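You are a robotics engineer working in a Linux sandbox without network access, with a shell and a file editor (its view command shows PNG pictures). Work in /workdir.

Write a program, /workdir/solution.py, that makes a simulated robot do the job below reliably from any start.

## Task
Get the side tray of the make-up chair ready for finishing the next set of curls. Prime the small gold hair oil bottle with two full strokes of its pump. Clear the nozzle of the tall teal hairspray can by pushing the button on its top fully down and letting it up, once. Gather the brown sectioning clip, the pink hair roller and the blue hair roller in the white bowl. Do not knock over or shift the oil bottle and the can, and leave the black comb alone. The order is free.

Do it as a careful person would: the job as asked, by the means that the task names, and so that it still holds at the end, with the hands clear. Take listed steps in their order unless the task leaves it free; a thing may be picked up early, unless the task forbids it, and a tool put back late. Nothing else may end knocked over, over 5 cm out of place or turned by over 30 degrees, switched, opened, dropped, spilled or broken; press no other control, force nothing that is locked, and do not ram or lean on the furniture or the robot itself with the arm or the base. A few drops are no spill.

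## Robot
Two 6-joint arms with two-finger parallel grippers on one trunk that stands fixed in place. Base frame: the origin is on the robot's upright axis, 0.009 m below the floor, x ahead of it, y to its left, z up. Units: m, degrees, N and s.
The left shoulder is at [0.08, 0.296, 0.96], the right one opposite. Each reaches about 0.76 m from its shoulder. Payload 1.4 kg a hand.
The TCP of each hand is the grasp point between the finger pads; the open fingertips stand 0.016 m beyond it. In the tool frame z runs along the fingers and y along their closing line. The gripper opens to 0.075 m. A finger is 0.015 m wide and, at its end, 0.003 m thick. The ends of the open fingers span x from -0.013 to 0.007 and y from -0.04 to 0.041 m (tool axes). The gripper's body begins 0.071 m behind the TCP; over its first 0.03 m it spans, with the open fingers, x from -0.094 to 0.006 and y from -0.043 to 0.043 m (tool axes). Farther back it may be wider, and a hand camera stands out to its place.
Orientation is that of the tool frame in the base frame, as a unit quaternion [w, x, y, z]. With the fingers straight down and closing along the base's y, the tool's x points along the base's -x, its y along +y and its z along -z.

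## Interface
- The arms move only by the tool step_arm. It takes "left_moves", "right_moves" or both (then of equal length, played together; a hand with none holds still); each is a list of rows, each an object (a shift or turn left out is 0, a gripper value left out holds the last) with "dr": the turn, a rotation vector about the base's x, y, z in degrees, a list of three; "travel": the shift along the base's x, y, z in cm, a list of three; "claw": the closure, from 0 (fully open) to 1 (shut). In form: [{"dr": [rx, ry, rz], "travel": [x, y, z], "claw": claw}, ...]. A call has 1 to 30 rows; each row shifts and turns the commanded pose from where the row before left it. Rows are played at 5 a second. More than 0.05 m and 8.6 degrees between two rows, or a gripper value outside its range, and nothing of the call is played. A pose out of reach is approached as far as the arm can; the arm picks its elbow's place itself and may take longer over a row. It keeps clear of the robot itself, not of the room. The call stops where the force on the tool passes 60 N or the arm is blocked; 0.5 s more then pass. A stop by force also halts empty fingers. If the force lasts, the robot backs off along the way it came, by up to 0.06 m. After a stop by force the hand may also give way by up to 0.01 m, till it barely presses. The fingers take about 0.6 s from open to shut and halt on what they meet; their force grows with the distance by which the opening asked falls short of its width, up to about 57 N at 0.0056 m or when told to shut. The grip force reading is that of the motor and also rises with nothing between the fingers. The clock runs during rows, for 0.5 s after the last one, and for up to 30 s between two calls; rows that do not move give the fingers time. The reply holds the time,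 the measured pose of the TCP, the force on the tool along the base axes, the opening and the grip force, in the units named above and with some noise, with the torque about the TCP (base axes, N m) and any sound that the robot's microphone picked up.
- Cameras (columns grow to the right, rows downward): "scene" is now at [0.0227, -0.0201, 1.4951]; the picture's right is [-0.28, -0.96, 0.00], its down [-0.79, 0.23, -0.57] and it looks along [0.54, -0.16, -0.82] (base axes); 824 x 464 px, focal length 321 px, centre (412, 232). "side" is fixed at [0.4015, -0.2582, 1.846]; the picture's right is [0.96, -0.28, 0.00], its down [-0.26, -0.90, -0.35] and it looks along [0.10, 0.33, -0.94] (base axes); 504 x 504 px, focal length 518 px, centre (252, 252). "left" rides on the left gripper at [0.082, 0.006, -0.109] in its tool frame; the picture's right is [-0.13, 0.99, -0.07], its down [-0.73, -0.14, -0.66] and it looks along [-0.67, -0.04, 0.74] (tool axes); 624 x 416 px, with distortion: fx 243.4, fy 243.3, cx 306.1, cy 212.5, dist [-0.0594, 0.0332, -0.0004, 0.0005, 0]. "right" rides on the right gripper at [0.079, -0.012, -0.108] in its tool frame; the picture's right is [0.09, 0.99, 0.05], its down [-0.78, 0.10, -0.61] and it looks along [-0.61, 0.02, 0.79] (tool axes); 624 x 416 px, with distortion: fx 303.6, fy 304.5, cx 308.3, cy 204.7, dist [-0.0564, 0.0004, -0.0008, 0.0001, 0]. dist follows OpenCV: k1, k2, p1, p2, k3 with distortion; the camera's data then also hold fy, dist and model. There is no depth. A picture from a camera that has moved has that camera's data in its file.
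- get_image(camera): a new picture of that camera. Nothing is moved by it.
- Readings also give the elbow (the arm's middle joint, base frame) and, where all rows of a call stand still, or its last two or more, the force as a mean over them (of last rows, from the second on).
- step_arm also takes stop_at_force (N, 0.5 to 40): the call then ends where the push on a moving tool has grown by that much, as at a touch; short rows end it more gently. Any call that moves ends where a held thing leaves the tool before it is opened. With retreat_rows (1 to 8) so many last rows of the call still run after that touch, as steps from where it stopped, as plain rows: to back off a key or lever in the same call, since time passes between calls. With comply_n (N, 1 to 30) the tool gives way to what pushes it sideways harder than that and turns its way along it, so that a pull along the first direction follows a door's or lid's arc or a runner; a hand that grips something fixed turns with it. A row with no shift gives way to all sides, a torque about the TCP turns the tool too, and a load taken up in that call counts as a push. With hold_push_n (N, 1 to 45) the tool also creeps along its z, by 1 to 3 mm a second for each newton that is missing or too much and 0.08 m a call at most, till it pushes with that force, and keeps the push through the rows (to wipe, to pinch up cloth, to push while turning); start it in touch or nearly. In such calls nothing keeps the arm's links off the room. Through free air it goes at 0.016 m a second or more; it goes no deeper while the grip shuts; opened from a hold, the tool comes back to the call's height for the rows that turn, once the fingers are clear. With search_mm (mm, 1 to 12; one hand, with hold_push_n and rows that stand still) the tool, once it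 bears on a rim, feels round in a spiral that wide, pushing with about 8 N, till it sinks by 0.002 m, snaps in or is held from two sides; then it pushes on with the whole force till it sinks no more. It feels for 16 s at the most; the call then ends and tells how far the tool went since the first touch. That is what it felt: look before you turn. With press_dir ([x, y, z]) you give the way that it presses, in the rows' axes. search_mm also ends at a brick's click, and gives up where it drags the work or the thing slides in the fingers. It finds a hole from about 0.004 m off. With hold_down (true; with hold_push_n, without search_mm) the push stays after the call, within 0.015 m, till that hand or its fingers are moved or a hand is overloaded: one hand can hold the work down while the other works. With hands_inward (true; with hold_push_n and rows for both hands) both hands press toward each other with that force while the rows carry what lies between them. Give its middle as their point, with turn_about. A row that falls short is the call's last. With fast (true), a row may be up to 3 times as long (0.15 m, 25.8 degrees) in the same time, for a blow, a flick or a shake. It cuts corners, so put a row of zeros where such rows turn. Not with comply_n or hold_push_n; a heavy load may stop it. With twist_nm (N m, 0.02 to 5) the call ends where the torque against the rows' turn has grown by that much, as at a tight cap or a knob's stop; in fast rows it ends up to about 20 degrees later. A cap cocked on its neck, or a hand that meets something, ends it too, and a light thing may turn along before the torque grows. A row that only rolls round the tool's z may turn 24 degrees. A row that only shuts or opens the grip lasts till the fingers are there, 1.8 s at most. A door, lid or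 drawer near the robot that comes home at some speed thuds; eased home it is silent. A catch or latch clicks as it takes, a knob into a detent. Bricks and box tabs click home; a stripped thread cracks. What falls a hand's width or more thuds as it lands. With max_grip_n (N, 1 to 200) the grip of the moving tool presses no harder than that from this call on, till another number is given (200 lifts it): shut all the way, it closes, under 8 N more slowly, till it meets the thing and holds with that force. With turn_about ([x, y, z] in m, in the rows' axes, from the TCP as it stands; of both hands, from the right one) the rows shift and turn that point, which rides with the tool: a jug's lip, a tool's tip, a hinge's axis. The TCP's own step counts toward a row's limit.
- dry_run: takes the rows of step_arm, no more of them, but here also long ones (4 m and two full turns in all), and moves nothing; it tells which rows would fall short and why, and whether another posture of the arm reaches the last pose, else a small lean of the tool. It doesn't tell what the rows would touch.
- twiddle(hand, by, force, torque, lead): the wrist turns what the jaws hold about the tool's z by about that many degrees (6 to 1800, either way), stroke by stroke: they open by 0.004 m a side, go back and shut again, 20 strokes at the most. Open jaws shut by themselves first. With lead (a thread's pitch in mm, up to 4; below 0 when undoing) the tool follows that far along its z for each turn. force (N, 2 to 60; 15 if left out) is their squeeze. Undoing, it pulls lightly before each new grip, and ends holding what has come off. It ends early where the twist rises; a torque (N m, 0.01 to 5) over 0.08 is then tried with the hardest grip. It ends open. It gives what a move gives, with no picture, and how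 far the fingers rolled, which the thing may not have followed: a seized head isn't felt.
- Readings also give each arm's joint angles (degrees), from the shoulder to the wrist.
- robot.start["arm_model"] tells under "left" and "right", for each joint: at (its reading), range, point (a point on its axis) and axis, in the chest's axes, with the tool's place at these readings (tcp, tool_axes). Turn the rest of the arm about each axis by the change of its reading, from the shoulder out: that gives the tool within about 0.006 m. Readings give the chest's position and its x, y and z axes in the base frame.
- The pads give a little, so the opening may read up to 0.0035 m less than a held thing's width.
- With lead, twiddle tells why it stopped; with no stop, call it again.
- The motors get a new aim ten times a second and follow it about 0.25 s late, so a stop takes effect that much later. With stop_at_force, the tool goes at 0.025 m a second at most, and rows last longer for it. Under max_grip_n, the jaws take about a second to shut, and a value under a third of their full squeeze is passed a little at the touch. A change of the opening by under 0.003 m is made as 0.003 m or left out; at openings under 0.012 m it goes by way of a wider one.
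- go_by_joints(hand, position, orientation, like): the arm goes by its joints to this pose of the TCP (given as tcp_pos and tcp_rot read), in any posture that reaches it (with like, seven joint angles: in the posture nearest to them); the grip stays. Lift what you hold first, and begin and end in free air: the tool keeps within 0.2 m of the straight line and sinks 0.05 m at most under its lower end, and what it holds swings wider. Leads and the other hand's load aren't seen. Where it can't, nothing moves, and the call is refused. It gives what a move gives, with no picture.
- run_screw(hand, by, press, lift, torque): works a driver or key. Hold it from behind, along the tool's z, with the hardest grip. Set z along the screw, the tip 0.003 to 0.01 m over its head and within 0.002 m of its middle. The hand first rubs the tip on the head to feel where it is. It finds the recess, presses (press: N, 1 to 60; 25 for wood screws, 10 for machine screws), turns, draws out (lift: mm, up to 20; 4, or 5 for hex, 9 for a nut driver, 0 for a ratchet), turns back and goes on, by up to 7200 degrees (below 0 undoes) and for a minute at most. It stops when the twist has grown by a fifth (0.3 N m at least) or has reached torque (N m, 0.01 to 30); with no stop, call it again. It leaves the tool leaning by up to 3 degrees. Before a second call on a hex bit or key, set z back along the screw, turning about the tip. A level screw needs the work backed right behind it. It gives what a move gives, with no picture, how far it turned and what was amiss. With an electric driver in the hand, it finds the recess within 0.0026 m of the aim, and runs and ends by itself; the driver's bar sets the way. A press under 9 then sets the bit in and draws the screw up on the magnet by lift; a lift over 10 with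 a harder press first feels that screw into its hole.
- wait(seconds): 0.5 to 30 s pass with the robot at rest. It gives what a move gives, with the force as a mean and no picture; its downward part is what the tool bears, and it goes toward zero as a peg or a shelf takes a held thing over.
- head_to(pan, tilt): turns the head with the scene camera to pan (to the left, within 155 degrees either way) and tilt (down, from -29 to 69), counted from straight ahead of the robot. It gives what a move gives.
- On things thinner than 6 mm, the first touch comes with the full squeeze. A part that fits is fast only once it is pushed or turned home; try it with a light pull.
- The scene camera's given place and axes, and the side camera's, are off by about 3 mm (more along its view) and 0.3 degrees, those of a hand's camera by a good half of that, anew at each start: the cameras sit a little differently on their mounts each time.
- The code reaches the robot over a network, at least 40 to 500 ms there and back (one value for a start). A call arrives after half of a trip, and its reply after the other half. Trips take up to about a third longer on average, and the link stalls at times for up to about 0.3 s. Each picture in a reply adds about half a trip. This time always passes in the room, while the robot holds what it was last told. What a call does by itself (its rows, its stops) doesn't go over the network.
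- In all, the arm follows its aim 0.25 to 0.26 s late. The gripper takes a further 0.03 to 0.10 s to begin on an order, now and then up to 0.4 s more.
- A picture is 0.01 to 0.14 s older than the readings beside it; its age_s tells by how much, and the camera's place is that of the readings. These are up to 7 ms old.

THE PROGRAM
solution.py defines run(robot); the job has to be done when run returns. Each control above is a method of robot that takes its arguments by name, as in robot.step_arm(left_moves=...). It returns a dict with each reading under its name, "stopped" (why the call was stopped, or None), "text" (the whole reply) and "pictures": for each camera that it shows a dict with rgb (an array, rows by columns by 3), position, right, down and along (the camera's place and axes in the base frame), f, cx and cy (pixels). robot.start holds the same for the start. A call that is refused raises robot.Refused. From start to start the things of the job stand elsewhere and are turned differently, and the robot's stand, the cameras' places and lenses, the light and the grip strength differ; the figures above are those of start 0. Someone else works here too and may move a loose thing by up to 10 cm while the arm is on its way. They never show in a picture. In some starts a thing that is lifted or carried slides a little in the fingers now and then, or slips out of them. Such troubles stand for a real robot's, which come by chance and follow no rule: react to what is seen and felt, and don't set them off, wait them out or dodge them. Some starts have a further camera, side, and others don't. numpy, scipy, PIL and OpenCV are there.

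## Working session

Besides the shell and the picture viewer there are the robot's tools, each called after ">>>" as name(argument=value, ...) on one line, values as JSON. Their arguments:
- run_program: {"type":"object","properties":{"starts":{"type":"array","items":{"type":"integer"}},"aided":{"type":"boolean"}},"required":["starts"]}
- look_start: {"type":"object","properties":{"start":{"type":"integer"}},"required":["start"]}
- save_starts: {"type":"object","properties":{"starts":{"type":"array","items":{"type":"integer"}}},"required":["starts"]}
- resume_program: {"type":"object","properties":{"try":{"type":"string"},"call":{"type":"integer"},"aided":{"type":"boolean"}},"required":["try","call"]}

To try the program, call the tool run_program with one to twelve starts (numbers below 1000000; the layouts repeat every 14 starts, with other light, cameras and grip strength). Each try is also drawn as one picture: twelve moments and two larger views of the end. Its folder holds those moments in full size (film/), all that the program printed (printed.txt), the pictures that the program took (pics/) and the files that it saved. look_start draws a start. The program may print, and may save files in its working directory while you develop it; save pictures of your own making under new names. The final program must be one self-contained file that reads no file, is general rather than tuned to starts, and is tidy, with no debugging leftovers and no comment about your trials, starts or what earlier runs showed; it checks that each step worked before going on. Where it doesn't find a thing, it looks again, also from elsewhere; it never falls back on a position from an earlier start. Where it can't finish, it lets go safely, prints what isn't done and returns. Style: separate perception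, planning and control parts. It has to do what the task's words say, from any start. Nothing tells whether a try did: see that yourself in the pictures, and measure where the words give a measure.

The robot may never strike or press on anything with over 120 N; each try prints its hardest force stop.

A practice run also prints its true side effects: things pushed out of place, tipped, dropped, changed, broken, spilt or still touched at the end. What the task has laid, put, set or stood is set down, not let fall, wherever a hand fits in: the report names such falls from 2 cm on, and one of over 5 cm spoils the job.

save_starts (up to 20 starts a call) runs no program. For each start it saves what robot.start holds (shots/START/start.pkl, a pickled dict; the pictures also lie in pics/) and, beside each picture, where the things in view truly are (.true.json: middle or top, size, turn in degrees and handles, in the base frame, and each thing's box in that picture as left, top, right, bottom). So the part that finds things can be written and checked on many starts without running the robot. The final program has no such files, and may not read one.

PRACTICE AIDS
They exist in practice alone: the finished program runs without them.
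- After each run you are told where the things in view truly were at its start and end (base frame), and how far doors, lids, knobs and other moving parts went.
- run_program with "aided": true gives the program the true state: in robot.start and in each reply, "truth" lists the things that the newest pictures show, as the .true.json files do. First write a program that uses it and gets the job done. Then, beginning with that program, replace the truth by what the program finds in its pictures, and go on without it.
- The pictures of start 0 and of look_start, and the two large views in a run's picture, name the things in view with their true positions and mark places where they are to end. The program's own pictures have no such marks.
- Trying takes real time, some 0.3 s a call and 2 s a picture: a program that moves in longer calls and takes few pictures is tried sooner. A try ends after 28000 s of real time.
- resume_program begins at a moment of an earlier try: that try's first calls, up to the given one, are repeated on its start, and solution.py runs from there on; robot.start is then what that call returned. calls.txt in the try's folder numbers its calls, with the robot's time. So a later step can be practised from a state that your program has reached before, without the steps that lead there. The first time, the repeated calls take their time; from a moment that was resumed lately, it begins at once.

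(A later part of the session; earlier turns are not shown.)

```bash
cd /workdir && sed -n 520,1000p exp/final_a.py
```

```text
# ======================================================================================
# Perception: outlines of the known shapes are matched to the edges in a picture
# ======================================================================================

EDGE_STEP = 0.07        # change of log brightness per pixel that counts as half an edge
DIRECTIONS = 12
SEEN_SCORE = 0.5        # from this score on, a thing counts as seen where it was expected
SURE_SCORE = 0.62       # and from this one on, as found at a new place
GOOD_SCORE = 0.7        # above this one, no better place is looked for
HUNCH_SCORE = 0.42      # a weaker match is worth a closer look if no better one turns up


def sample(image, pixels):
    flat = pixels.reshape(-1, pixels.shape[-2], 2).astype(np.float32)
    values = cv2.remap(image, flat, None, cv2.INTER_LINEAR, borderMode=cv2.BORDER_REPLICATE)
    return values.reshape(pixels.shape[:-1] + image.shape[2:])


def saturate(step):
    return step ** 2 / (step ** 2 + EDGE_STEP ** 2)


class View:
    """A picture with its camera. Pixels that show the robot are marked as covered."""

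    def __init__(self, picture):
        self.rgb = np.asarray(picture["rgb"], np.float32)
        self.eye = np.array(picture["position"], float)
        axes = np.array([picture["right"], picture["down"], picture["along"]], float).T
        self.axes = Rotation.from_matrix(axes).as_matrix()
        self.focal = np.array([picture["f"], picture.get("fy", picture["f"])])
        self.centre = np.array([picture["cx"], picture["cy"]]) - 0.5
        self.distortion = np.array(picture.get("dist", np.zeros(5)), float)
        self.tone = cv2.GaussianBlur(np.log(self.rgb + 30), (0, 0), 0.7)
        colour = np.log(cv2.GaussianBlur(self.rgb, (0, 0), 0.8) + 10)
        self.chroma = np.ascontiguousarray(colour[..., ::2] - colour[..., 1:2])
        self.brightness = colour.mean(-1)
        self.grey, self.dark = np.zeros(2), float(np.median(self.brightness))
        self.covered = np.ones(self.rgb.shape[:2], np.uint8)
        self.covered[3:-3, 3:-3] = 0
        self.edge_maps = {}

    def project(self, points):
        local = (points - self.eye) @ self.axes
        depth = np.maximum(local[..., 2], 1e-4)
        x, y = np.clip(local[..., 0] / depth, -3, 3), np.clip(local[..., 1] / depth, -3, 3)
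        k1, k2, p1, p2, k3 = self.distortion
        square = np.minimum(x * x + y * y, 3)
        gain = 1 + square * (k1 + square * (k2 + square * k3))
        bent = [x * gain + 2 * p1 * x * y + p2 * (square + 2 * x * x),
                y * gain + 2 * p2 * x * y + p1 * (square + 2 * y * y)]
        return np.stack(bent, -1) * self.focal + self.centre

    def project_lines(self, points, ahead):
        """The pixels of points on lines, and the lines' normals in the picture."""
        pixels = self.project(points)
        return pixels, unit(self.project(ahead) - pixels)[..., ::-1] * (1, -1)

    def placed(self, eye, axes):
        """The same picture with its camera thought elsewhere."""
        view = copy.copy(self)
        view.eye, view.axes = eye, axes
        return view

    def without(self, things):
        """The same picture with these things covered."""
        view = copy.copy(self)
        view.covered = self.covered.copy()
        for thing in things:
            view.cover_hull(thing.to_base(thing.kind.shape.outline(thing.to_own(self.eye)).points))
        return view

    def index(self, pixels):
        rows, columns = self.covered.shape
        whole = np.rint(pixels).astype(int)
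        return np.clip(whole[..., 1], 0, rows - 1), np.clip(whole[..., 0], 0, columns - 1)

    def shows(self, pixels):
        return self.covered[self.index(pixels)] == 0

    def cover_hull(self, points):
        cv2.fillConvexPoly(self.covered, cv2.convexHull(self.project(points).astype(np.int32)), 1)

    def cover_balls(self, centres, radii):
        around = unit(xyz(*combinations(*[(-1, 0, 1)] * 3)))
        for centre, radius in zip(centres, radii):
            if (centre - self.eye) @ self.axes[:, 2] > 1.5 * radius:
                self.cover_hull(centre + radius * around)

    def balance(self, tray):
        """Takes the tray's floor as the measure of grey and of dark."""
        x, y = combinations(np.linspace(-0.9, 0.9, 40), np.linspace(-0.85, 0.85, 20))
        pixels = self.project(tray.to_base(xyz(x * TRAY_HALF[0], y * TRAY_HALF[1], 0)))
        pixels = pixels[self.shows(pixels) & (sample(self.rgb, pixels).max(-1) < 225)]
        if len(pixels) > 60:
            self.grey = np.median(sample(self.chroma, pixels), 0)
            self.dark = np.percentile(sample(self.brightness, pixels), 30)

    def tinted(self, pixels, tint):
        """How far these pixels have the tint, from 0 to 1. No tint stands for white."""
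        chroma = sample(self.chroma, pixels) - self.grey
        if tint is None:
            light = ramp(sample(self.brightness, pixels) - self.dark, 0.1, 0.5)
            return light * ramp(norm(chroma), 0.35, 0.2)
        tint = np.array(tint)
        strength = ramp(chroma @ tint / (tint @ tint), 0.15, 0.8)
        return strength * ramp(unit(chroma) @ unit(tint), 0.65, 0.88)

    def edge_map(self, slack):
        """For each direction, how clear an edge there is within slack pixels."""
        if slack not in self.edge_maps:
            tone = cv2.GaussianBlur(self.tone, (0, 0), 0.3 + 0.2 * slack)
            across, down = (cv2.Sobel(tone, -1, *order, scale=1 / 8) for order in ((1, 0), (0, 1)))
            xx, xy, yy = dot(across, across), dot(across, down), dot(down, down)
            disc = cv2.getStructuringElement(cv2.MORPH_ELLIPSE, (2 * slack + 1,) * 2)
            clarity = saturate(np.sqrt(xx + yy) * (1 + 0.1 * slack))
            maps = []
            for cos, sin, _ in heading(np.arange(DIRECTIONS) * np.pi / DIRECTIONS).tolist():
                share = (cos * cos * xx + 2 * cos * sin * xy + sin * sin * yy) / (xx + yy + 1e-9)
                spread = cv2.dilate(clarity * ramp(share, 0.75, 0.95), disc)
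                maps.append(cv2.GaussianBlur(spread, (0, 0), 0.3 + 0.4 * slack))
            self.edge_maps[slack] = np.stack(maps, -1)
        return self.edge_maps[slack]

    def edge_at(self, pixels, normals, slack):
        direction = np.rint(bearing(normals) * DIRECTIONS / np.pi).astype(int) % DIRECTIONS
        return self.edge_map(slack)[(*self.index(pixels), direction)]

    def edges_across(self, pixels, normals, reach, bright_line):
        """The edges along each normal: their distances from the pixel and their clarity."""
        steps = np.arange(-reach - 2.5, reach + 2.6, 0.5)
        line = pixels[:, None] + steps[:, None] * normals[:, None]
        beside = normals[:, None, ::-1] * (1, -1)
        tone = sum(sample(self.tone, line + k * beside) for k in (-1, 0, 1)) / 3
        ridge = np.maximum(2 * tone[:, 4:-4] - tone[:, :-8] - tone[:, 8:], 0).mean(-1) / 4
        step = np.where(bright_line[:, None], ridge, norm(tone[:, 5:-3] - tone[:, 3:-5]))
        before, here, after = step[:, :-2], step[:, 1:-1], step[:, 2:]
        peak = (here > before) & (here >= after)
        fraction = peak * (before - after) / np.minimum(before - 2 * here + after, -1e-9)
        return steps[5:-5] + fraction / 4, peak * saturate(here)


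def traced(view, thing, others=()):
    """A thing's outline: its own points, their pixels and normals, and which of them show."""
    points, tangents, visible = thing.kind.shape.outline(thing.to_own(view.eye))
    in_base = thing.to_base(points)
    pixels, normals = view.project_lines(in_base, thing.to_base(points + 1e-4 * tangents))
    shown = visible & view.shows(pixels) & ~screened(view, in_base, thing, others)
    return points, pixels, normals, np.broadcast_to(visible, shown.shape), shown


def screened(view, points, thing, others):
    """Which points of a thing lie behind other things."""
    hidden = np.zeros(points.shape[:-1], bool)
    for other in others:
        if other.kind is not thing.kind:
            hidden |= other.kind.shape.hides(other.to_own(points), other.to_own(view.eye))
    return hidden


def edge_score(view, thing, others=(), slack=1, least_share=0.5):
    """How much of the outline lies on edges, and the share of it that is in view."""
    _, pixels, normals, visible, shown = traced(view, thing, others)
    found = (view.edge_at(pixels, normals, slack) * shown).sum(-1)
    count, full = shown.sum(-1), visible.sum(-1)
    return found / np.maximum(count, least_share * full), count / full


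def tint_score(view, thing, others=()):
    points = thing.to_base(thing.kind.tinted)
    pixels = view.project(points)
    shown = view.shows(pixels) & ~screened(view, points, thing, others)
    found = (view.tinted(pixels, thing.kind.tint) * shown).sum(-1)
    return found / np.maximum(shown.sum(-1), 0.4 * shown.shape[-1])


def match_score(view, thing, others=(), slack=1, least_share=0.5):
    edges = edge_score(view, thing, others, slack, least_share)[0]
    return edges ** 0.65 * (0.1 + 0.9 * tint_score(view, thing, others)) ** 0.35


Fit = namedtuple("Fit", "values covariance support")


def fit_outlines(arrange, covariance, widths, first=None, others=()):
    """Finds the values for which the outlines lie best on the picture's edges.

    arrange(values) gives the view and the things for some values, which are expected
    around zero with the given covariance. Edges attract over the given widths in turn.
    """
    root = np.linalg.cholesky(covariance)
    identity = np.eye(len(root))
    state = np.zeros(len(root)) if first is None else np.linalg.solve(root, first)
    information, support = identity, 0.0
    for width in widths:
        view, things = arrange(root @ state)
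        traces = [traced(view, thing, [*things, *others]) for thing in things]
        own = [points[shown] for points, _, _, _, shown in traces]
        normals = np.vstack([normals[shown] for _, _, normals, _, shown in traces])
        if len(normals) < 8:
            break

        def pixels_for(values):
            moved_view, moved = arrange(root @ values)
            return moved_view.project(np.vstack([t.to_base(p) for t, p in zip(moved, own)]))

        pixels = pixels_for(state)
        slopes = np.stack([dot(pixels_for(state + 0.01 * e) - pixels, normals) / 0.01
                           for e in identity], 1)
        lines = np.repeat([thing.kind.bright_line for thing in things], [len(p) for p in own])
        distances, clarity = view.edges_across(pixels, normals, int(3 * width + 2), lines)
        step = np.zeros(len(state))
        for _ in range(8):
            pull = clarity * np.exp(-0.5 * ((distances - (slopes @ step)[:, None]) / width) ** 2)
            total = pull.sum(1)
            goal = dot(pull, distances) / (total + 1e-9)
            trust = total / (total + 0.15) / (2 * width ** 2)
            information = slopes.T @ (slopes * trust[:, None]) + identity
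            step = np.linalg.solve(information, slopes.T @ (trust * goal) - state)
        state = state + step
        support = np.minimum(total, 1).sum() - 0.5 * state @ state
    return Fit(root @ state, root @ np.linalg.inv(information) @ root.T, support)


def spread(*deviations):
    return np.diag(np.square(deviations))


def refine(view, thing, others=(), height_doubt=1e-5):
    """The thing moved so that its outline fits the picture closely."""
    fit = fit_outlines(lambda change: (view, [thing.changed(change)]),
                       spread(0.006, 0.006, height_doubt, 0.15, 1e-5), (2, 1.4, 1, 0.8),
                       others=others)
    return thing.changed(fit.values)


def distinct_best(scores, places, apart, count):
    """Indices of the highest scores whose places lie at least so far apart."""
    scores, chosen = scores.astype(float), []
    while len(chosen) < count and np.isfinite(scores).any():
        chosen.append(int(scores.argmax()))
        scores[norm(places - places[chosen[-1]]) < apart] = -np.inf
    return chosen


def free_poses(kind, tray, others):
    """The places on the tray and in the bowl where a thing could be, each with a yaw."""
    x, y = combinations(*(np.arange(0.01 - half, half - 0.008, 0.005) for half in TRAY_HALF))
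    places = tray.to_base(xyz(x, y, kind.lift))
    for other in others:
        if other.kind is BOWL:
            radii = norm((places - other.position)[:, :2])
            inside = places[(radii < 0.035) & (kind in LOOSE)]
            places = np.vstack([places[radii > 0.055], inside + 0.008 * UP, inside + 0.025 * UP])
    for a, b, radius in (rod for other in others for rod in other.rods()):
        places = places[segment_distance(places, a, b) > radius]
    index, yaws = combinations(np.arange(len(places)), kind.yaws)
    ends = np.array([(0, 0, 0), *(end for rod in kind.rods for end in rod[:2])])
    ends = tray.to_own(Thing(kind, places[index], yaws).to_base(ends))
    within = (np.abs(ends[..., :2]) < TRAY_HALF - 0.004).all((1, 2))
    return places[index[within]], yaws[within]


def search_tray(view, kind, tray, others, near=None):
    """Tries every free pose, or those near a place; gives the best match and its score."""
    places, yaws = free_poses(kind, tray, others)
    rest = view.without([other for other in others if other.kind is not BOWL])
    worthwhile = np.full(len(places), True) if near is None else norm(places - near) < 0.04
    if kind is CLIP:
        worthwhile &= view.shows(view.project(places))
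    if not worthwhile.any():
        return None, 0.0
    places, yaws = places[worthwhile], yaws[worthwhile]
    slack = int(np.clip(round(0.0025 * view.focal[0] / (view.eye[2] - tray.position[2])), 1, 4))
    scores = np.concatenate([
        match_score(rest, Thing(kind, places[batch], yaws[batch]), (), slack, kind.telling_share)
        for batch in np.array_split(np.arange(len(yaws)), len(yaws) // 5000 + 1)])
    poses = np.hstack([places, 0.02 * heading(yaws)])
    raised = places[:, 2] > tray.position[2] + kind.lift + 0.002
    found = [refine(view, Thing(kind, places[i], yaws[i]), others, 0.006 if raised[i] else 1e-5)
             for i in distinct_best(scores, poses, 0.009, 8)]
    scores = [match_score(view, thing, others, 1, kind.telling_share) for thing in found]
    return found[int(np.argmax(scores))], max(scores)


def rim_candidates(view):
    """Places where bright lines, seen as from above, run like the tray's rim."""
    cell, corner, size = 0.005, np.array([-0.1, -0.9]), 115
    light = view.tone.mean(-1)
    lines = saturate(np.maximum(light - cv2.GaussianBlur(light, (0, 0), 2), 0) / 2)
    x, y = np.meshgrid(corner[0] + np.arange(520) * cell / 2, corner[1] + np.arange(720) * cell / 2)
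    yaws = np.arange(0, 180, 2) * DEG
    stencils = np.zeros((len(yaws), size, size), np.float32)
    for stencil, yaw in zip(stencils, yaws):
        rim = (TRAY.shape.points @ turn(UP, yaw).T)[:, :2] / cell + size // 2
        cv2.polylines(stencil, [np.rint(rim).astype(np.int32)], True, 1)
        stencil /= stencil.sum()
    found = []
    for height in TRAY_HEIGHTS:
        pixels = view.project(xyz(x, y, height + TRAY_WALL))
        plan = cv2.GaussianBlur(sample(lines, pixels) * view.shows(pixels), (0, 0), 1.5)[::2, ::2]
        plan = plan - cv2.GaussianBlur(plan, (0, 0), 3)
        for stencil, yaw in zip(stencils, yaws):
            _, score, _, at = cv2.minMaxLoc(cv2.matchTemplate(plan, stencil, cv2.TM_CCORR))
            found.append((score, *(corner + (np.array(at) + size // 2) * cell), height, yaw))
    found = np.array(found)
    return [Thing(TRAY, found[i, 1:4], found[i, 4])
            for i in distinct_best(found[:, 0], found[:, 1:4], 0.015, 5)]


def chair_score(view, tray):
    """How well the chair's armrest and back post show where this tray implies them."""
    scores = []
    for a, b, radius in tray.rods()[:2]:
        points, tangents = along_lines([a, b], 0.01)
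        for side in (-radius, radius):
            edge = points + side * unit(np.cross(tangents, view.eye - points))
            scores.append(view.edge_at(*view.project_lines(edge, edge + 1e-4 * tangents), 3).mean())
    return np.mean(scores)


def find_tray(view):
    """The tray, with its y axis toward the chair, or None."""
    doubt = spread(0.02, 0.02, 0.02, 0.05, 1e-5)
    fits = [(fit_outlines(lambda change: (view, [guess.changed(change)]), doubt,
                          (2.5, 1.8, 1.2, 0.8, 0.6)), guess) for guess in rim_candidates(view)]
    fit, guess = max(fits, key=lambda pair: pair[0].support)
    if fit.support < 0.35 * len(TRAY.shape.points):
        return None
    tray = guess.changed(fit.values)
    return max((tray, replace(tray, yaw=tray.yaw - np.pi)),
               key=lambda way: chair_score(view, way) + 0.2 * (way.to_own(view.eye)[1] < 0))


class Scene:
    """Where the tray and the things on it were last seen, and how surely.

    A thing is missing if it has not been found yet or is no longer seen where it was.
    """

    def __init__(self, tray):
        self.tray = tray
        self.things, self.doubts = {}, {TRAY: spread(*[1e-5] * 5)}
        self.missing = set(STANDING + LOOSE)
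        self.bars = dict.fromkeys(self.missing, SURE_SCORE)     # the score that ends a search
        self.hunches = {}                   # the best match below that, as its score and the thing
        self.fell_at_bowl = set()

    def others(self, *kinds):
        return [thing for kind, thing in self.things.items() if kind not in kinds]

    def bowl_holds(self, thing):
        if thing is None or thing.kind not in LOOSE or BOWL not in self.things:
            return False
        offset = thing.position - self.things[BOWL].position
        return norm(offset[:2]) < 0.045 and offset[2] < BOWL_HEIGHTS[-1] + 0.005

    def in_bowl(self, kind):
        return self.bowl_holds(self.things.get(kind))

    def note(self, thing):
        """Enters a thing that was newly found or put down. A bowl takes its contents along."""
        if thing.kind is BOWL:
            for kind in list(filter(self.in_bowl, LOOSE)):
                shift = thing.position - self.things[BOWL].position
                self.things[kind] = self.things[kind].changed(np.append(shift, (0, 0)))
        self.things[thing.kind] = thing
        height_doubt = 0.005 if self.in_bowl(thing.kind) else 1e-5
        self.doubts[thing.kind] = spread(0.004, 0.004, height_doubt, 0.12, 0.015)
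        self.missing.discard(thing.kind)

    def lose(self, kind):
        """Marks a thing as missing. It may have been mistaken, so the next search is stricter."""
        if kind not in self.missing:
            self.missing.add(kind)
            self.hunches.pop(kind, None)
            self.bars[kind] = min(self.bars[kind] + 0.06, 0.8)

    def note_fall(self, kind, place):
        """Marks a thing as missing that has slipped from a hand at this place."""
        self.lose(kind)
        if norm((place - self.things[BOWL].position)[:2]) < 0.1:
            self.fell_at_bowl.add(kind)

    def search(self, view, kinds):
        """Looks in a picture for those of the kinds that are missing; gives the ones found."""
        view.balance(self.tray)
        wanted = [kind for kind in kinds if kind in self.missing]
        for kind in wanted:
            matches = [search_tray(view, kind, self.tray, self.others(*self.missing))]
            if self.in_bowl(kind) or kind in self.fell_at_bowl:     # it may lie on the contents
                middle = self.things[BOWL].position + 0.025 * UP
                matches.append(search_tray(view, kind, self.tray, self.others(*LOOSE), middle))
            for thing, score in sorted(matches, key=lambda match: match[1]):
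                self.weigh(thing, score)
        return set(wanted) - self.missing

    def weigh(self, thing, score):
        """Accepts a match or keeps it as a hunch. A hunch never takes a thing out of the bowl."""
        if thing and score >= self.bars[thing.kind]:
            self.note(thing)
        elif thing and score > self.hunches.get(thing.kind, [HUNCH_SCORE])[0]:
            if self.bowl_holds(thing) or not self.in_bowl(thing.kind):
                self.hunches[thing.kind] = score, thing

    def reconsider(self, view, kind):
        """Searches anew for a thing that fits poorly, as it may only be in line with its old place.

        The clip is always searched for close by, since from afar it may be matched end for end.
        """
        old, others = self.things[kind], self.others(kind, *self.missing)
        fit, share = edge_score(view, old, others, slack=2)
        if self.in_bowl(kind) or (kind is not CLIP and (fit > GOOD_SCORE or share < 0.5)):
            return
        view.balance(self.tray)
        near, bar = (old.position, SEEN_SCORE) if kind is CLIP else (None, SURE_SCORE)
        thing, score = search_tray(view, kind, self.tray, others, near)
        if score > max(bar, match_score(view, old, others) + 0.04) and (
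                kind is CLIP or norm(thing.position - old.position) > 0.005):
            self.note(thing)

    def confirm(self, view, fitted, doubts):
        """Takes over the fitted things that the picture bears out; gives their kinds."""
        view.balance(self.tray)
        seen = set()
        for thing, doubt in zip(fitted, doubts):
            score, share = edge_score(view, thing, fitted, slack=2)
            if self.in_bowl(thing.kind) or thing.kind in self.missing:
                score = match_score(view, thing, self.others(*LOOSE), slack=2)
            if score >= SEEN_SCORE:
                self.things[thing.kind] = thing
                self.doubts[thing.kind] = doubt + spread(0.0015, 0.0015, 0, 0.04, 0)
                self.missing.discard(thing.kind)
                seen.add(thing.kind)
            elif share > 0.5 and score < 0.9 * SEEN_SCORE:
                self.lose(thing.kind)
        return seen


class HandEye:
    """Learns from a hand's pictures how far the hand is from where its joints read.

    The error is an offset of each of the six joints and a shift of the whole arm.
    """

    def __init__(self, side, joints, opening, picture):
        self.side, self.joints = side, joints
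        self.error = np.zeros(9)
        # The joints' offsets are of some degrees, yet the TCP is off by far less than that implies.
        arms = levers(side, self.joints, np.zeros(3))
        offsets = np.linalg.inv(np.eye(6) / (3 * DEG) ** 2 + arms @ arms.T / 0.009 ** 2)
        self.covariance = block_diag(offsets, spread(0.004, 0.004, 0.006))
        self.located = False
        view = View(picture)
        self.given_mount = pose_at(side, joints).inverted().carrying(Pose(view.eye, view.axes))
        self.mount = self.fitted_mount(view, opening)

    def fitted_mount(self, view, opening):
        """The camera's place on the hand, shifted till the fingers show where they should."""
        lines = [along_lines(edge, 0.003) for edge in both_fingers(FINGER_EDGE, opening)]
        fingers = Thing(Kind("fingers", Wire(*map(np.vstack, zip(*lines)))), np.zeros(3))
        fit = fit_outlines(lambda shift: (view.placed(*self.given_mount.shifted(shift)), [fingers]),
                           spread(0.0015, 0.0015, 0.0015), (3, 2, 1.4, 1))
        return self.given_mount.shifted(fit.values)

    def true_pose(self, joints, change=0.0):
        error = self.error + change
        return pose_at(self.side, joints + error[..., :6]).shifted(error[..., 6:])

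    def joints_for(self, pose):
        """The joint readings at which the hand truly has this pose."""
        return joints_at(self.side, pose.shifted(-self.error[6:])) - self.error[:6]

    def balls(self, joints, opening, load=NO_LOAD):
        centres, radii = arm_balls(self.side, joints + self.error[:6], opening, load)
        return centres + self.error[6:], radii

    def camera(self, change=0.0):
        return self.true_pose(self.joints, change).carrying(self.mount)

    def read_pose(self, view):
```

```bash
cd /workdir && sed -n 1000,1440p exp/final_a.py
```

```text
    def read_pose(self, view):
        """The hand's pose as the joints read it when a picture was taken."""
        return Pose(view.eye, view.axes).carrying(self.given_mount.inverted())

    def take(self, view, joints, opening, load):
        """A new view placed where the camera is thought to be, with hand and load covered."""
        play = np.array([0.3, 0.2, 0.2, 0.3, 0.3, 0.3]) * DEG
        self.covariance[:6, :6] += spread(*(play + 0.035 * np.abs(joints - self.joints)))
        self.joints = joints
        view = view.placed(*self.mount)
        for hull in (*both_fingers(FINGER_HULL, opening), PALM_HULL):
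            view.cover_hull(hull)
        view.cover_balls(load[:, :3], load[:, 3] + 0.003)
        return view.placed(*self.camera())

    def likely_changes(self, view, things):
        """A coarse random search for changes of the error that lay the outlines on edges."""
        points, ahead = [], []
        for thing in things:
            own, tangents, visible = thing.kind.shape.outline(thing.to_own(view.eye))
            visible = visible & ~screened(view, thing.to_base(own), thing, things)
            points.append(thing.to_base(own[visible]))
            ahead.append(thing.to_base((own + 1e-4 * tangents)[visible]))
        points, ahead = np.vstack(points), np.vstack(ahead)
        centred = view.placed(np.zeros(3), np.eye(3))
        random = np.random.default_rng(0)
        best = np.zeros((1, 9))
        for count, size, slack in ((400, 1.2, 4), (400, 0.4, 2)) if self.located else (
                (5000, 1.1, 7), (2000, 0.3, 4), (1500, 0.12, 2)):
            scatter = random.multivariate_normal(np.zeros(9), self.covariance, count)
            changes = best[np.arange(count) % len(best)] + size * scatter
            cameras = self.camera(changes)
            pixels, normals = centred.project_lines(cameras.to_own(points), cameras.to_own(ahead))
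            scores = dot(view.edge_at(pixels, normals, slack) - 0.3, view.shows(pixels))
            scores -= 0.5 * dot(changes @ np.linalg.inv(self.covariance), changes)
            best = changes[np.argsort(-scores)[:count // 50]]
        return best[:1]

    def learn(self, view, scene):
        """Fits the hand and the known things to a view at once; gives the kinds seen."""
        things = [*scene.things.values(), scene.tray]

        def arrange(values):
            return (view.placed(*self.camera(values[:9])),
                    [thing.changed(c) for thing, c in zip(things, values[9:].reshape(-1, 5))])

        doubt = block_diag(self.covariance, *(scene.doubts[thing.kind] for thing in things))
        firsts = [None] + [np.pad(change, (0, len(doubt) - 9))
                           for change in self.likely_changes(view, things)]
        fits = [fit_outlines(arrange, doubt, (3.5, 2.5, 1.7, 1.2, 1), first) for first in firsts]
        fit = max(fits, key=lambda result: result.support)
        fitted_view, fitted = arrange(fit.values)
        scores = [edge_score(fitted_view, thing, fitted, slack=2)[0] for thing in fitted]
        if sum(score >= SEEN_SCORE for score in scores) < (1 if self.located else 3):
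            return set()
        self.error, self.covariance = self.error + fit.values[:9], fit.covariance[:9, :9]
        self.located = True
        doubts = [fit.covariance[i:i + 5, i:i + 5] for i in range(9, len(doubt), 5)]
        return scene.confirm(fitted_view, fitted[:-1], doubts)


# ======================================================================================
# Planning: many poses are tried, and the roomiest and easiest one is taken
# ======================================================================================

LOOKOUT = 0.08          # height over a grasp or a placing from which the hand looks first
HOVER = 0.018           # gap over a plunger while lining up; the joints jerk by less than this
CARRY_HEIGHT = 0.085    # of a carried thing's underside, over the tray
HOPELESS = 50.0         # a cost from which on a pose is not used
SHORTLIST = 500         # so many of the easiest poses are checked for room
DOWNWARD = tool_rotation(0.0, 0.0)
# The point of a finger that pushes on a plunger, and the hand's tilts in degrees that suit it.
# The pump takes a hard push, which the finger's flat back spreads; an edge could dig in or skid.
PUSH_STYLES = {PUMP: (FINGER_BACK, [81]), BUTTON: (FINGER_TIP, range(15, 70, 3))}

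# The target and the lookout are tool poses; contact is the point of the tool that touches.
Plan = namedtuple("Plan", "cost side target lookout opening contact", defaults=[None])
# A thing in the hand, with its pose in the tool frame.
Held = namedtuple("Held", "kind pose")


class Trouble(Exception):
    """A step did not go as planned."""


class NoWay(Trouble):
    """No path was found, and nothing has moved."""


def load_balls(held):
    if held is None:
        return NO_LOAD
    return np.vstack([beads(held.pose.to_base(np.array([a, b, b])), radius, radius)
                      for a, b, radius in held.kind.rods])


def bowl_distance(points, bowl):
    offset = points - bowl.position
    section = np.stack([norm(offset[..., :2]), offset[..., 2]], -1)
    wall = np.column_stack([BOWL_RADII, BOWL_HEIGHTS]) * bowl.scale
    return np.min([segment_distance(section, a, b) for a, b in zip(wall[:-1], wall[1:])], 0)


def things_distance(points, things):
    """Distance to the nearest of the things; far ones are not measured exactly."""
    distance = np.full(points.shape[:-1], 0.1)
    for thing in things:
        near = np.abs(points[..., :2] - thing.position[:2]).max(-1) < 0.16
        gaps = [segment_distance(points[near], a, b) - radius for a, b, radius in thing.rods()]
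        if thing.kind is BOWL:
            gaps.append(bowl_distance(points[near], thing))
        distance[near] = np.min([distance[near], *gaps], 0)
    return distance


def beyond_limits(joints):
    return np.maximum(np.maximum(JOINT_LOW - joints, joints - JOINT_HIGH), 0).sum(-1)


class Planner:
    """Plans for one arm as it stands, with the other one at rest."""

    def __init__(self, scene, eye, joints, other_arm, reluctance=0.15):
        self.scene, self.eye, self.joints, self.side = scene, eye, joints, eye.side
        self.reluctance = reluctance        # the cost of moving the joints by a radian
        self.rods = scene.tray.rods() + other_arm

    def clearance(self, joints, opening, load=NO_LOAD, ignored=()):
        """The least gap between the arm and what is around it, but for the ignored kinds."""
        centres, radii = self.eye.balls(joints, opening, load)
        local = (centres - self.scene.tray.position) @ turn(UP, self.scene.tray.yaw)
        outside = box_distance(local[..., :2], TRAY_HALF - TRAY_CORNER) - TRAY_CORNER
        gaps = [segment_distance(centres, a, b) - radius for a, b, radius in self.rods]
        gaps += [np.hypot(outside, np.maximum(local[..., 2] - TRAY_WALL, 0)) - 0.005,
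                 np.maximum(outside, local[..., 2]) + 0.015,    # fingertips may go to the floor
                 box_distance(local - BACKREST[0], BACKREST[1]),
                 box_distance(centres - ROBOT_PLATE[0], ROBOT_PLATE[1]),
                 things_distance(centres, self.scene.others(*ignored))]
        return (np.min(gaps, 0) - radii).min(-1)

    def costs(self, dislike, stages, opening, ignored=()):
        """Adds to the dislike of each candidate what its stages cost.

        A stage is a pose for each candidate and the gap wanted there. The arm goes to the first.
        """
        joints = [self.eye.joints_for(pose) for pose, _ in stages]
        costs = dislike + self.reluctance * norm(joints[0] - self.joints)
        costs += 0.3 * joints[0][:, 4] ** 2 + ramp(joints[-1][:, 2], 40 * DEG, 30 * DEG)
        costs[sum(map(beyond_limits, joints)) > 0] = np.inf
        costs[np.argsort(costs)[SHORTLIST:]] = np.inf
        for posture, (_, wanted) in zip(joints, stages):
            usable = costs < HOPELESS
            gap = self.clearance(posture[usable], opening, ignored=ignored)
            costs[usable] += 4 * np.maximum(1 - gap / wanted, 0) ** 2 + 20 * ramp(gap, 0.002, -0.01)
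        return costs

    def best(self, costs, target, lookout, opening):
        i = costs.argmin()
        return Plan(costs[i], self.side, target.pick(i), lookout.pick(i), opening)

    def rest(self, opening):
        """A pose drawn back toward the shoulder, out of the way and out of the head's view."""
        outward = np.sign(ARM_BASES[self.side][1])
        swing, reach = combinations(np.arange(-50, 41, 10) * DEG * outward, [0.17, 0.2, 0.24])
        poses = Pose(ARM_BASES[self.side] + reach[:, None] * heading(swing) + 0.06 * UP,
                     tool_rotation(swing, 15 * DEG))
        change = self.eye.joints_for(poses) - self.joints
        stages = [(self.eye.true_pose(self.joints + share * change), 0.02 + 0.03 * share)
                  for share in np.linspace(1, 0.1, 10)]
        costs = self.costs(2 * reach - 0.5 * outward * swing, stages, opening)
        return self.best(costs, poses, poses, opening)

    def overview(self, spot):
        """A pose from which the hand's camera looks down on the tray around a spot."""
        half_turn, twist, lean, sway = combinations(
            [0, np.pi], np.arange(-60, 61, 20) * DEG, *[np.arange(-45, 46, 15) * DEG] * 2)
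        yaw = self.scene.tray.yaw + np.pi / 2 + half_turn + twist
        rotation = turn(UP, yaw) @ turn(EX, sway) @ turn(EY, -lean) @ DOWNWARD
        poses = Pose(spot - rotation @ (-0.04, 0, 0.19), rotation)
        dislike = twist ** 2 + (lean + 0.2) ** 2 + sway ** 2
        return self.best(self.costs(dislike, [(poses, 0.055)], FULL_OPENING), poses, poses,
                         FULL_OPENING)

    def press(self, plunger):
        """A pose with the lower of the shut fingers on a plunger, in which the arm is strong.

        The wrist is its weak part, so the hand points aside as far as the reach allows.
        """
        top = plunger.top_of(self.scene.things[plunger.kind])
        ahead = bearing(top - ARM_BASES[self.side])
        point, tilts = PUSH_STYLES[plunger]
        veer, tilt, finger = combinations(np.arange(-75, 76) * DEG, np.array(tilts) * DEG, [-1, 1])
        rotation = tool_rotation(ahead + veer, tilt, finger * np.pi / 2)
        contact = point * xyz(1, -finger, 1)
        target = Pose(top - rotate(rotation, contact), rotation)
        lookout = target.shifted(0.04 * UP - 0.02 * (heading(ahead) + heading(ahead + veer)))
        limits = push_limits(self.side, self.eye.joints_for(target), self.eye.error[:6],
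                             contact[:, None], 0.4 * JOINT_RESERVE)
        lacks = np.maximum(np.log(plunger.most_force / limits), 0)
        dislike = (6, 20, 10) @ lacks + 0.5 * np.cos(tilt)
        stages = [(lookout, 0.025), (target.shifted(HOVER * UP), 0.02),
                  (target.shifted(-plunger.stroke * UP), 0.02)]
        costs = self.costs(dislike, stages, 0.0, ignored=[plunger.kind])
        return self.best(costs, target, lookout, 0.0)._replace(contact=contact[costs.argmin()])

    def grasp(self, kind):
        """A grasp across a lying thing, from which it can also be laid in the bowl.

        Where the reach calls for it, the grasp is askew, and the closing fingers turn the thing.
        """
        thing = self.scene.things[kind]
        opening = kind.width + 0.02
        half_turn, skew, lean, sway, along = combinations(
            [0, np.pi], np.arange(-30, 31, 15) * DEG, np.arange(-30, 53, 7.5) * DEG,
            np.arange(-21, 22, 7) * DEG, [-0.01, 0, 0.01])
        upright = turn(UP, thing.yaw + half_turn + skew) @ turn(EX, sway)
        rotation = upright @ turn(EY, -lean) @ DOWNWARD
        target = Pose(thing.to_base(xyz(along, 0, 0)), rotation)
        lowest = target.to_base(np.vstack(both_fingers(FINGER_END, opening)))[..., 2].min(-1)
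        rise = thing.position[2] - 0.7 * kind.lift - lowest
        target = target.shifted(upright[..., 2] * (rise / np.cos(sway))[:, None])
        lookout = target.shifted(LOOKOUT * upright[..., 2])
        dislike = lean ** 2 + 0.12 / kind.width * sway ** 2 + 20 * np.abs(along) + 3 * np.abs(skew)
        costs = self.costs(dislike, [(lookout, 0.025), (target, 0.015)], opening, ignored=[kind])
        totals = np.full(len(costs), np.inf)
        for i in distinct_best(-costs, lean[:, None], 0.1, 7):
            totals[i] = costs[i] + min(self.placing(hold(thing, target.pick(i))).cost, HOPELESS)
        return self.best(totals, target, lookout, opening)

    def resting_poses(self, kind):
        """Ways for a thing to lie in the bowl, on its floor or its contents, with their dislike."""
        bowl = self.scene.things[BOWL]
        contents = [thing for thing in self.scene.others(kind) if self.scene.in_bowl(thing.kind)]
        yaw, aside, pitch = combinations(np.arange(0, 360, 15) * DEG,
                                         np.arange(-0.024, 0.025, 0.008), [-0.25, 0, 0.25])
        poses = Pose(bowl.position + aside[:, None] * heading(yaw + np.pi / 2),
                     turn(UP, yaw) @ turn(EY, pitch))
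        balls = load_balls(Held(kind, Pose(np.zeros(3), np.eye(3))))
        heights = np.full(len(yaw), CARRY_HEIGHT)
        for _ in range(14):
            centres = poses.shifted(heights[:, None] * UP).to_base(balls[:, :3])
            heights -= (things_distance(centres, [bowl, *contents]) - balls[:, 3]).min(-1)
        room_left = 0 if contents or kind is CLIP else np.minimum(np.abs(aside), 0.016)
        return poses.shifted(heights[:, None] * UP), 100 * heights - 85 * room_left + np.abs(pitch)

    def placing(self, held):
        """A pose at which the held thing rests in the bowl."""
        poses, dislike = self.resting_poses(held.kind)
        level = np.arcsin(held.pose.rotation[1, 2] * np.sign(held.pose.rotation[1, 1]))
        spins = [0.0] if held.kind is CLIP else np.array([-0.25, 0, 0.25])
        index, spin = combinations(np.flatnonzero(dislike < dislike.min() + 2), spins)
        lying = Pose(poses.position[index], poses.rotation[index] @ turn(EX, spin - level))
        target = lying.carrying(held.pose.inverted())
        height = self.scene.tray.position[2] + CARRY_HEIGHT + held.kind.lift
        lookout = target.shifted((height - lying.position[:, 2:]) * UP)
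        opening = held.kind.width + 0.009
        costs = self.costs(dislike[index] + spin ** 2, [(lookout, 0.02), (target, 0.008)], opening,
                           ignored=[held.kind, *filter(self.scene.in_bowl, LOOSE)])
        return self.best(costs, target, lookout, opening)

    def path(self, pose, opening, load):
        """Joint postures that lead to a pose, bent round what stands in the straight way."""
        shares = np.linspace(0, 1, 21)
        line = self.joints + np.outer(shares, self.eye.joints_for(pose) - self.joints)
        gaps = self.clearance(line, opening, load)
        wanted = np.minimum(gaps[0] + 0.03 * shares, gaps[-1] + 0.03 * shares[::-1]).clip(max=0.03)
        if (gaps > wanted - 0.005).all():
            return line
        waves = np.sin(np.pi * np.outer(shares, [1, 2, 3])) / (1, 2, 4)
        random, bends = np.random.default_rng(0), np.zeros((2, 3, 6))
        for size in (0.25, 0.2, 0.15, 0.1, 0.06, 0.03):
            bends = np.vstack([bends, bends[1] + size * random.normal(size=(50, 3, 6))])
            paths = line + waves @ bends
            lack = np.maximum(wanted - self.clearance(paths, opening, load), 0)
            costs = (norm(np.diff(paths, axis=1)).sum(-1) + 30 * lack.sum(-1) + 100 * lack.max(-1)
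                     + 10 * beyond_limits(paths).sum(-1))
            order = np.argsort(costs)
            bends = np.stack([bends[order[0]], bends[order[:6]].mean(0)])
        if (lack[order[0]] > np.maximum(0.6 * wanted, 0.005)).any():
            raise NoWay("there is no free way for the arm")
        return paths[order[0]]


def hovering(plan, top):
    """The pose over a plunger's top from which the shoulder alone brings the finger onto it."""
    out, rotation = top - ARM_BASES[plan.side], plan.target.rotation
    rise = UP - out[2] / norm(out[:2]) * heading(bearing(out))
    return Pose(top + HOVER * rise - rotation @ plan.contact, rotation)


def hold(thing, tool_pose):
    """A thing as it sits between the fingers once they have shut on it."""
    across = tool_pose.rotation[:, 1]
    skew = (bearing(across) - thing.yaw) % np.pi - np.pi / 2
    pose = tool_pose.inverted().carrying(Pose(thing.position, turn(UP, thing.yaw + skew)))
    return Held(thing.kind, pose.shifted(-pose.position[1] * EY))


def following(pose, before, now):
    """A pose moved along with a thing whose place is now known better."""
    twist = turn(UP, now.yaw - before.yaw)
    return Pose(now.position + twist @ (pose.position - before.position), twist @ pose.rotation)


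# ======================================================================================
# Control
# ======================================================================================

GRIP_FORCE = 14.0
ROWS_PER_CALL = 30
MOST_TRIM = 1.8 * DEG
SHOULDER = np.eye(6)[1]


def tool_steps(side, path):
    """The tool's shifts and turns from each posture of a path to the next."""
    poses = pose_at(side, path)
    return (np.diff(poses.position, axis=0),
            rotation_vector(poses.rotation[1:] @ inverse(poses.rotation[:-1])))


def row_shares(side, path, longest_shift, longest_turn):
    """How many rows each step of a path takes."""
    shifts, turns = tool_steps(side, path)
    return np.maximum(norm(shifts) / longest_shift, norm(turns) / longest_turn)


class Arm:
    """Moves one arm. Poses are true ones, as its camera has located the hand."""

    def __init__(self, robot, side):
        self.robot, self.side = robot, side
        self.read(robot.start)
        self.aim = self.joints
        self.held = None
        self.stops = 0              # how many of its calls were stopped
        self.eye = HandEye(side, self.joints, self.opening,
                           robot.start["pictures"].get(side) or self.picture())

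    def read(self, reply):
        """Takes a reply's readings. What the joints' rounding lost is made up from the TCP's."""
        side = self.side
        self.angles = reply[f"{side}_joint angles"]
        joints = (np.delete(self.angles, 2) - (0, 0, 0, 0, 90, 0)) * DEG
        if side == "left":
            joints *= (-1, 1, 1, 1, -1, -1)
        rotation = Rotation.from_quat(np.roll(reply[f"{side}_tcp_rot"], -1)).as_matrix()
        self.joints = joints_near(side, joints, Pose(np.array(reply[f"{side}_tcp_pos"]), rotation))
        self.opening = reply[f"{side}_grip_width"]

    @property
    def flex(self):
        return FLEX * (self.aim - self.joints)

    @property
    def pose(self):
        return self.eye.true_pose(self.joints - self.flex)

    def picture(self):
        return self.robot.get_image(camera=self.side)["pictures"][self.side]

    def view(self):
        view = View(self.picture())
        self.joints = joints_near(self.side, self.joints, self.eye.read_pose(view))
        return self.eye.take(view, self.joints - self.flex, self.opening, load_balls(self.held))

    def send(self, aims, opening=None):
        """One call that goes through these joint aims."""
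        rows = [{"travel": (100 * shift).round(5).tolist(), "dr": (twist / DEG).round(5).tolist()}
                for shift, twist in zip(*tool_steps(self.side, np.vstack([self.aim, aims])))]
        if opening is not None:
            rows[0]["claw"] = float(np.clip(1 - opening / FULL_OPENING, 0, 1))
        reply = self.robot.step_arm(**{f"{self.side}_moves": rows}, max_grip_n=GRIP_FORCE)
        self.read(reply)
        self.aim = aims[-1]
        if reply["stopped"] or "out of reach" in reply["text"]:
            self.stops += 1
            self.back_off()
            raise Trouble(reply["stopped"] or "a pose was out of reach")

    def back_off(self):
        """Raises the hand to a pose that is given outright, so that its aim is known again."""
        aim = within_range(self.joints - 6 * DEG * SHOULDER)
        pose = pose_at(self.side, aim)
        self.aim = self.joints
        self.read(self.robot.go_by_joints(
            hand=self.side, position=pose.position.tolist(), like=list(self.angles),
            orientation=np.roll(Rotation.from_matrix(pose.rotation).as_quat(), 1).tolist()))
        self.aim = aim

    def play(self, aims, opening=None, still=2):
        """Goes through the joint aims, one for each row, and stays for some rows."""
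        aims = np.vstack([*aims, *[aims[-1]] * still])
        for first in range(0, len(aims), ROWS_PER_CALL):
            self.send(aims[first:first + ROWS_PER_CALL], opening)

    def follow(self, path, pace, opening=None):
        """Eases along a path of joint aims; pace is the longest shift in a row."""
        marks = np.append(0, np.cumsum(row_shares(self.side, path, pace, 7.5 * DEG) + 1e-9))
        time = np.linspace(0, 1, int(1.5 * marks[-1]) + 3)[1:]
        places = marks[-1] * time ** 2 * (3 - 2 * time)
        self.play(np.column_stack([np.interp(places, marks, joint) for joint in path.T]), opening)

    def travel(self, path, opening=None):
        self.follow(np.vstack([self.aim, path[1:]]), 0.025 if self.held else 0.04, opening)

    def line_to(self, pose):
        """The joints along a straight line to a nearby pose."""
        begin, shares = self.pose, np.linspace(0, 1, 11)[:, None]
        return within_range(self.eye.joints_for(Pose(
            begin.position + shares * (pose.position - begin.position),
            Rotation.from_rotvec(shares * turn_between(begin, pose)).as_matrix() @ begin.rotation)))

    def lack(self, pose):
        """By how much each joint is short of a pose."""
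        return within_range(self.eye.joints_for(pose)) - self.joints + self.flex

    def slide(self, pose, pace=0.012, trim=0.0):
        """Goes straight to a pose, with each joint aimed beyond it by what its friction takes."""
        lead = FRICTION * np.clip(self.lack(pose) / (0.25 * DEG), -1, 1) + trim
        self.follow(np.vstack([self.aim, within_range(self.line_to(pose) + lead)]), pace)

    def settle(self, pose, tolerance=0.0015, corrections=4):
        """Slides to a pose; a joint that stays short of it is aimed farther each time."""
        trim = np.zeros(6)
        for _ in range(1 + corrections):
            way = self.lack(pose)
            self.slide(pose, trim=trim)
            if norm((pose.position - self.pose.position) / tolerance) < 1:
                return
            lack = self.lack(pose)
            trim = np.clip(trim + lack, -MOST_TRIM, MOST_TRIM) * (lack * way > 0)

    def relax(self):
        """Aims the joints where they are, so that their friction holds back no push."""
        self.play([self.joints])

    def lift(self, height):
        self.slide(self.pose.shifted(height * UP), pace=0.015)

    def set_opening(self, opening):
```

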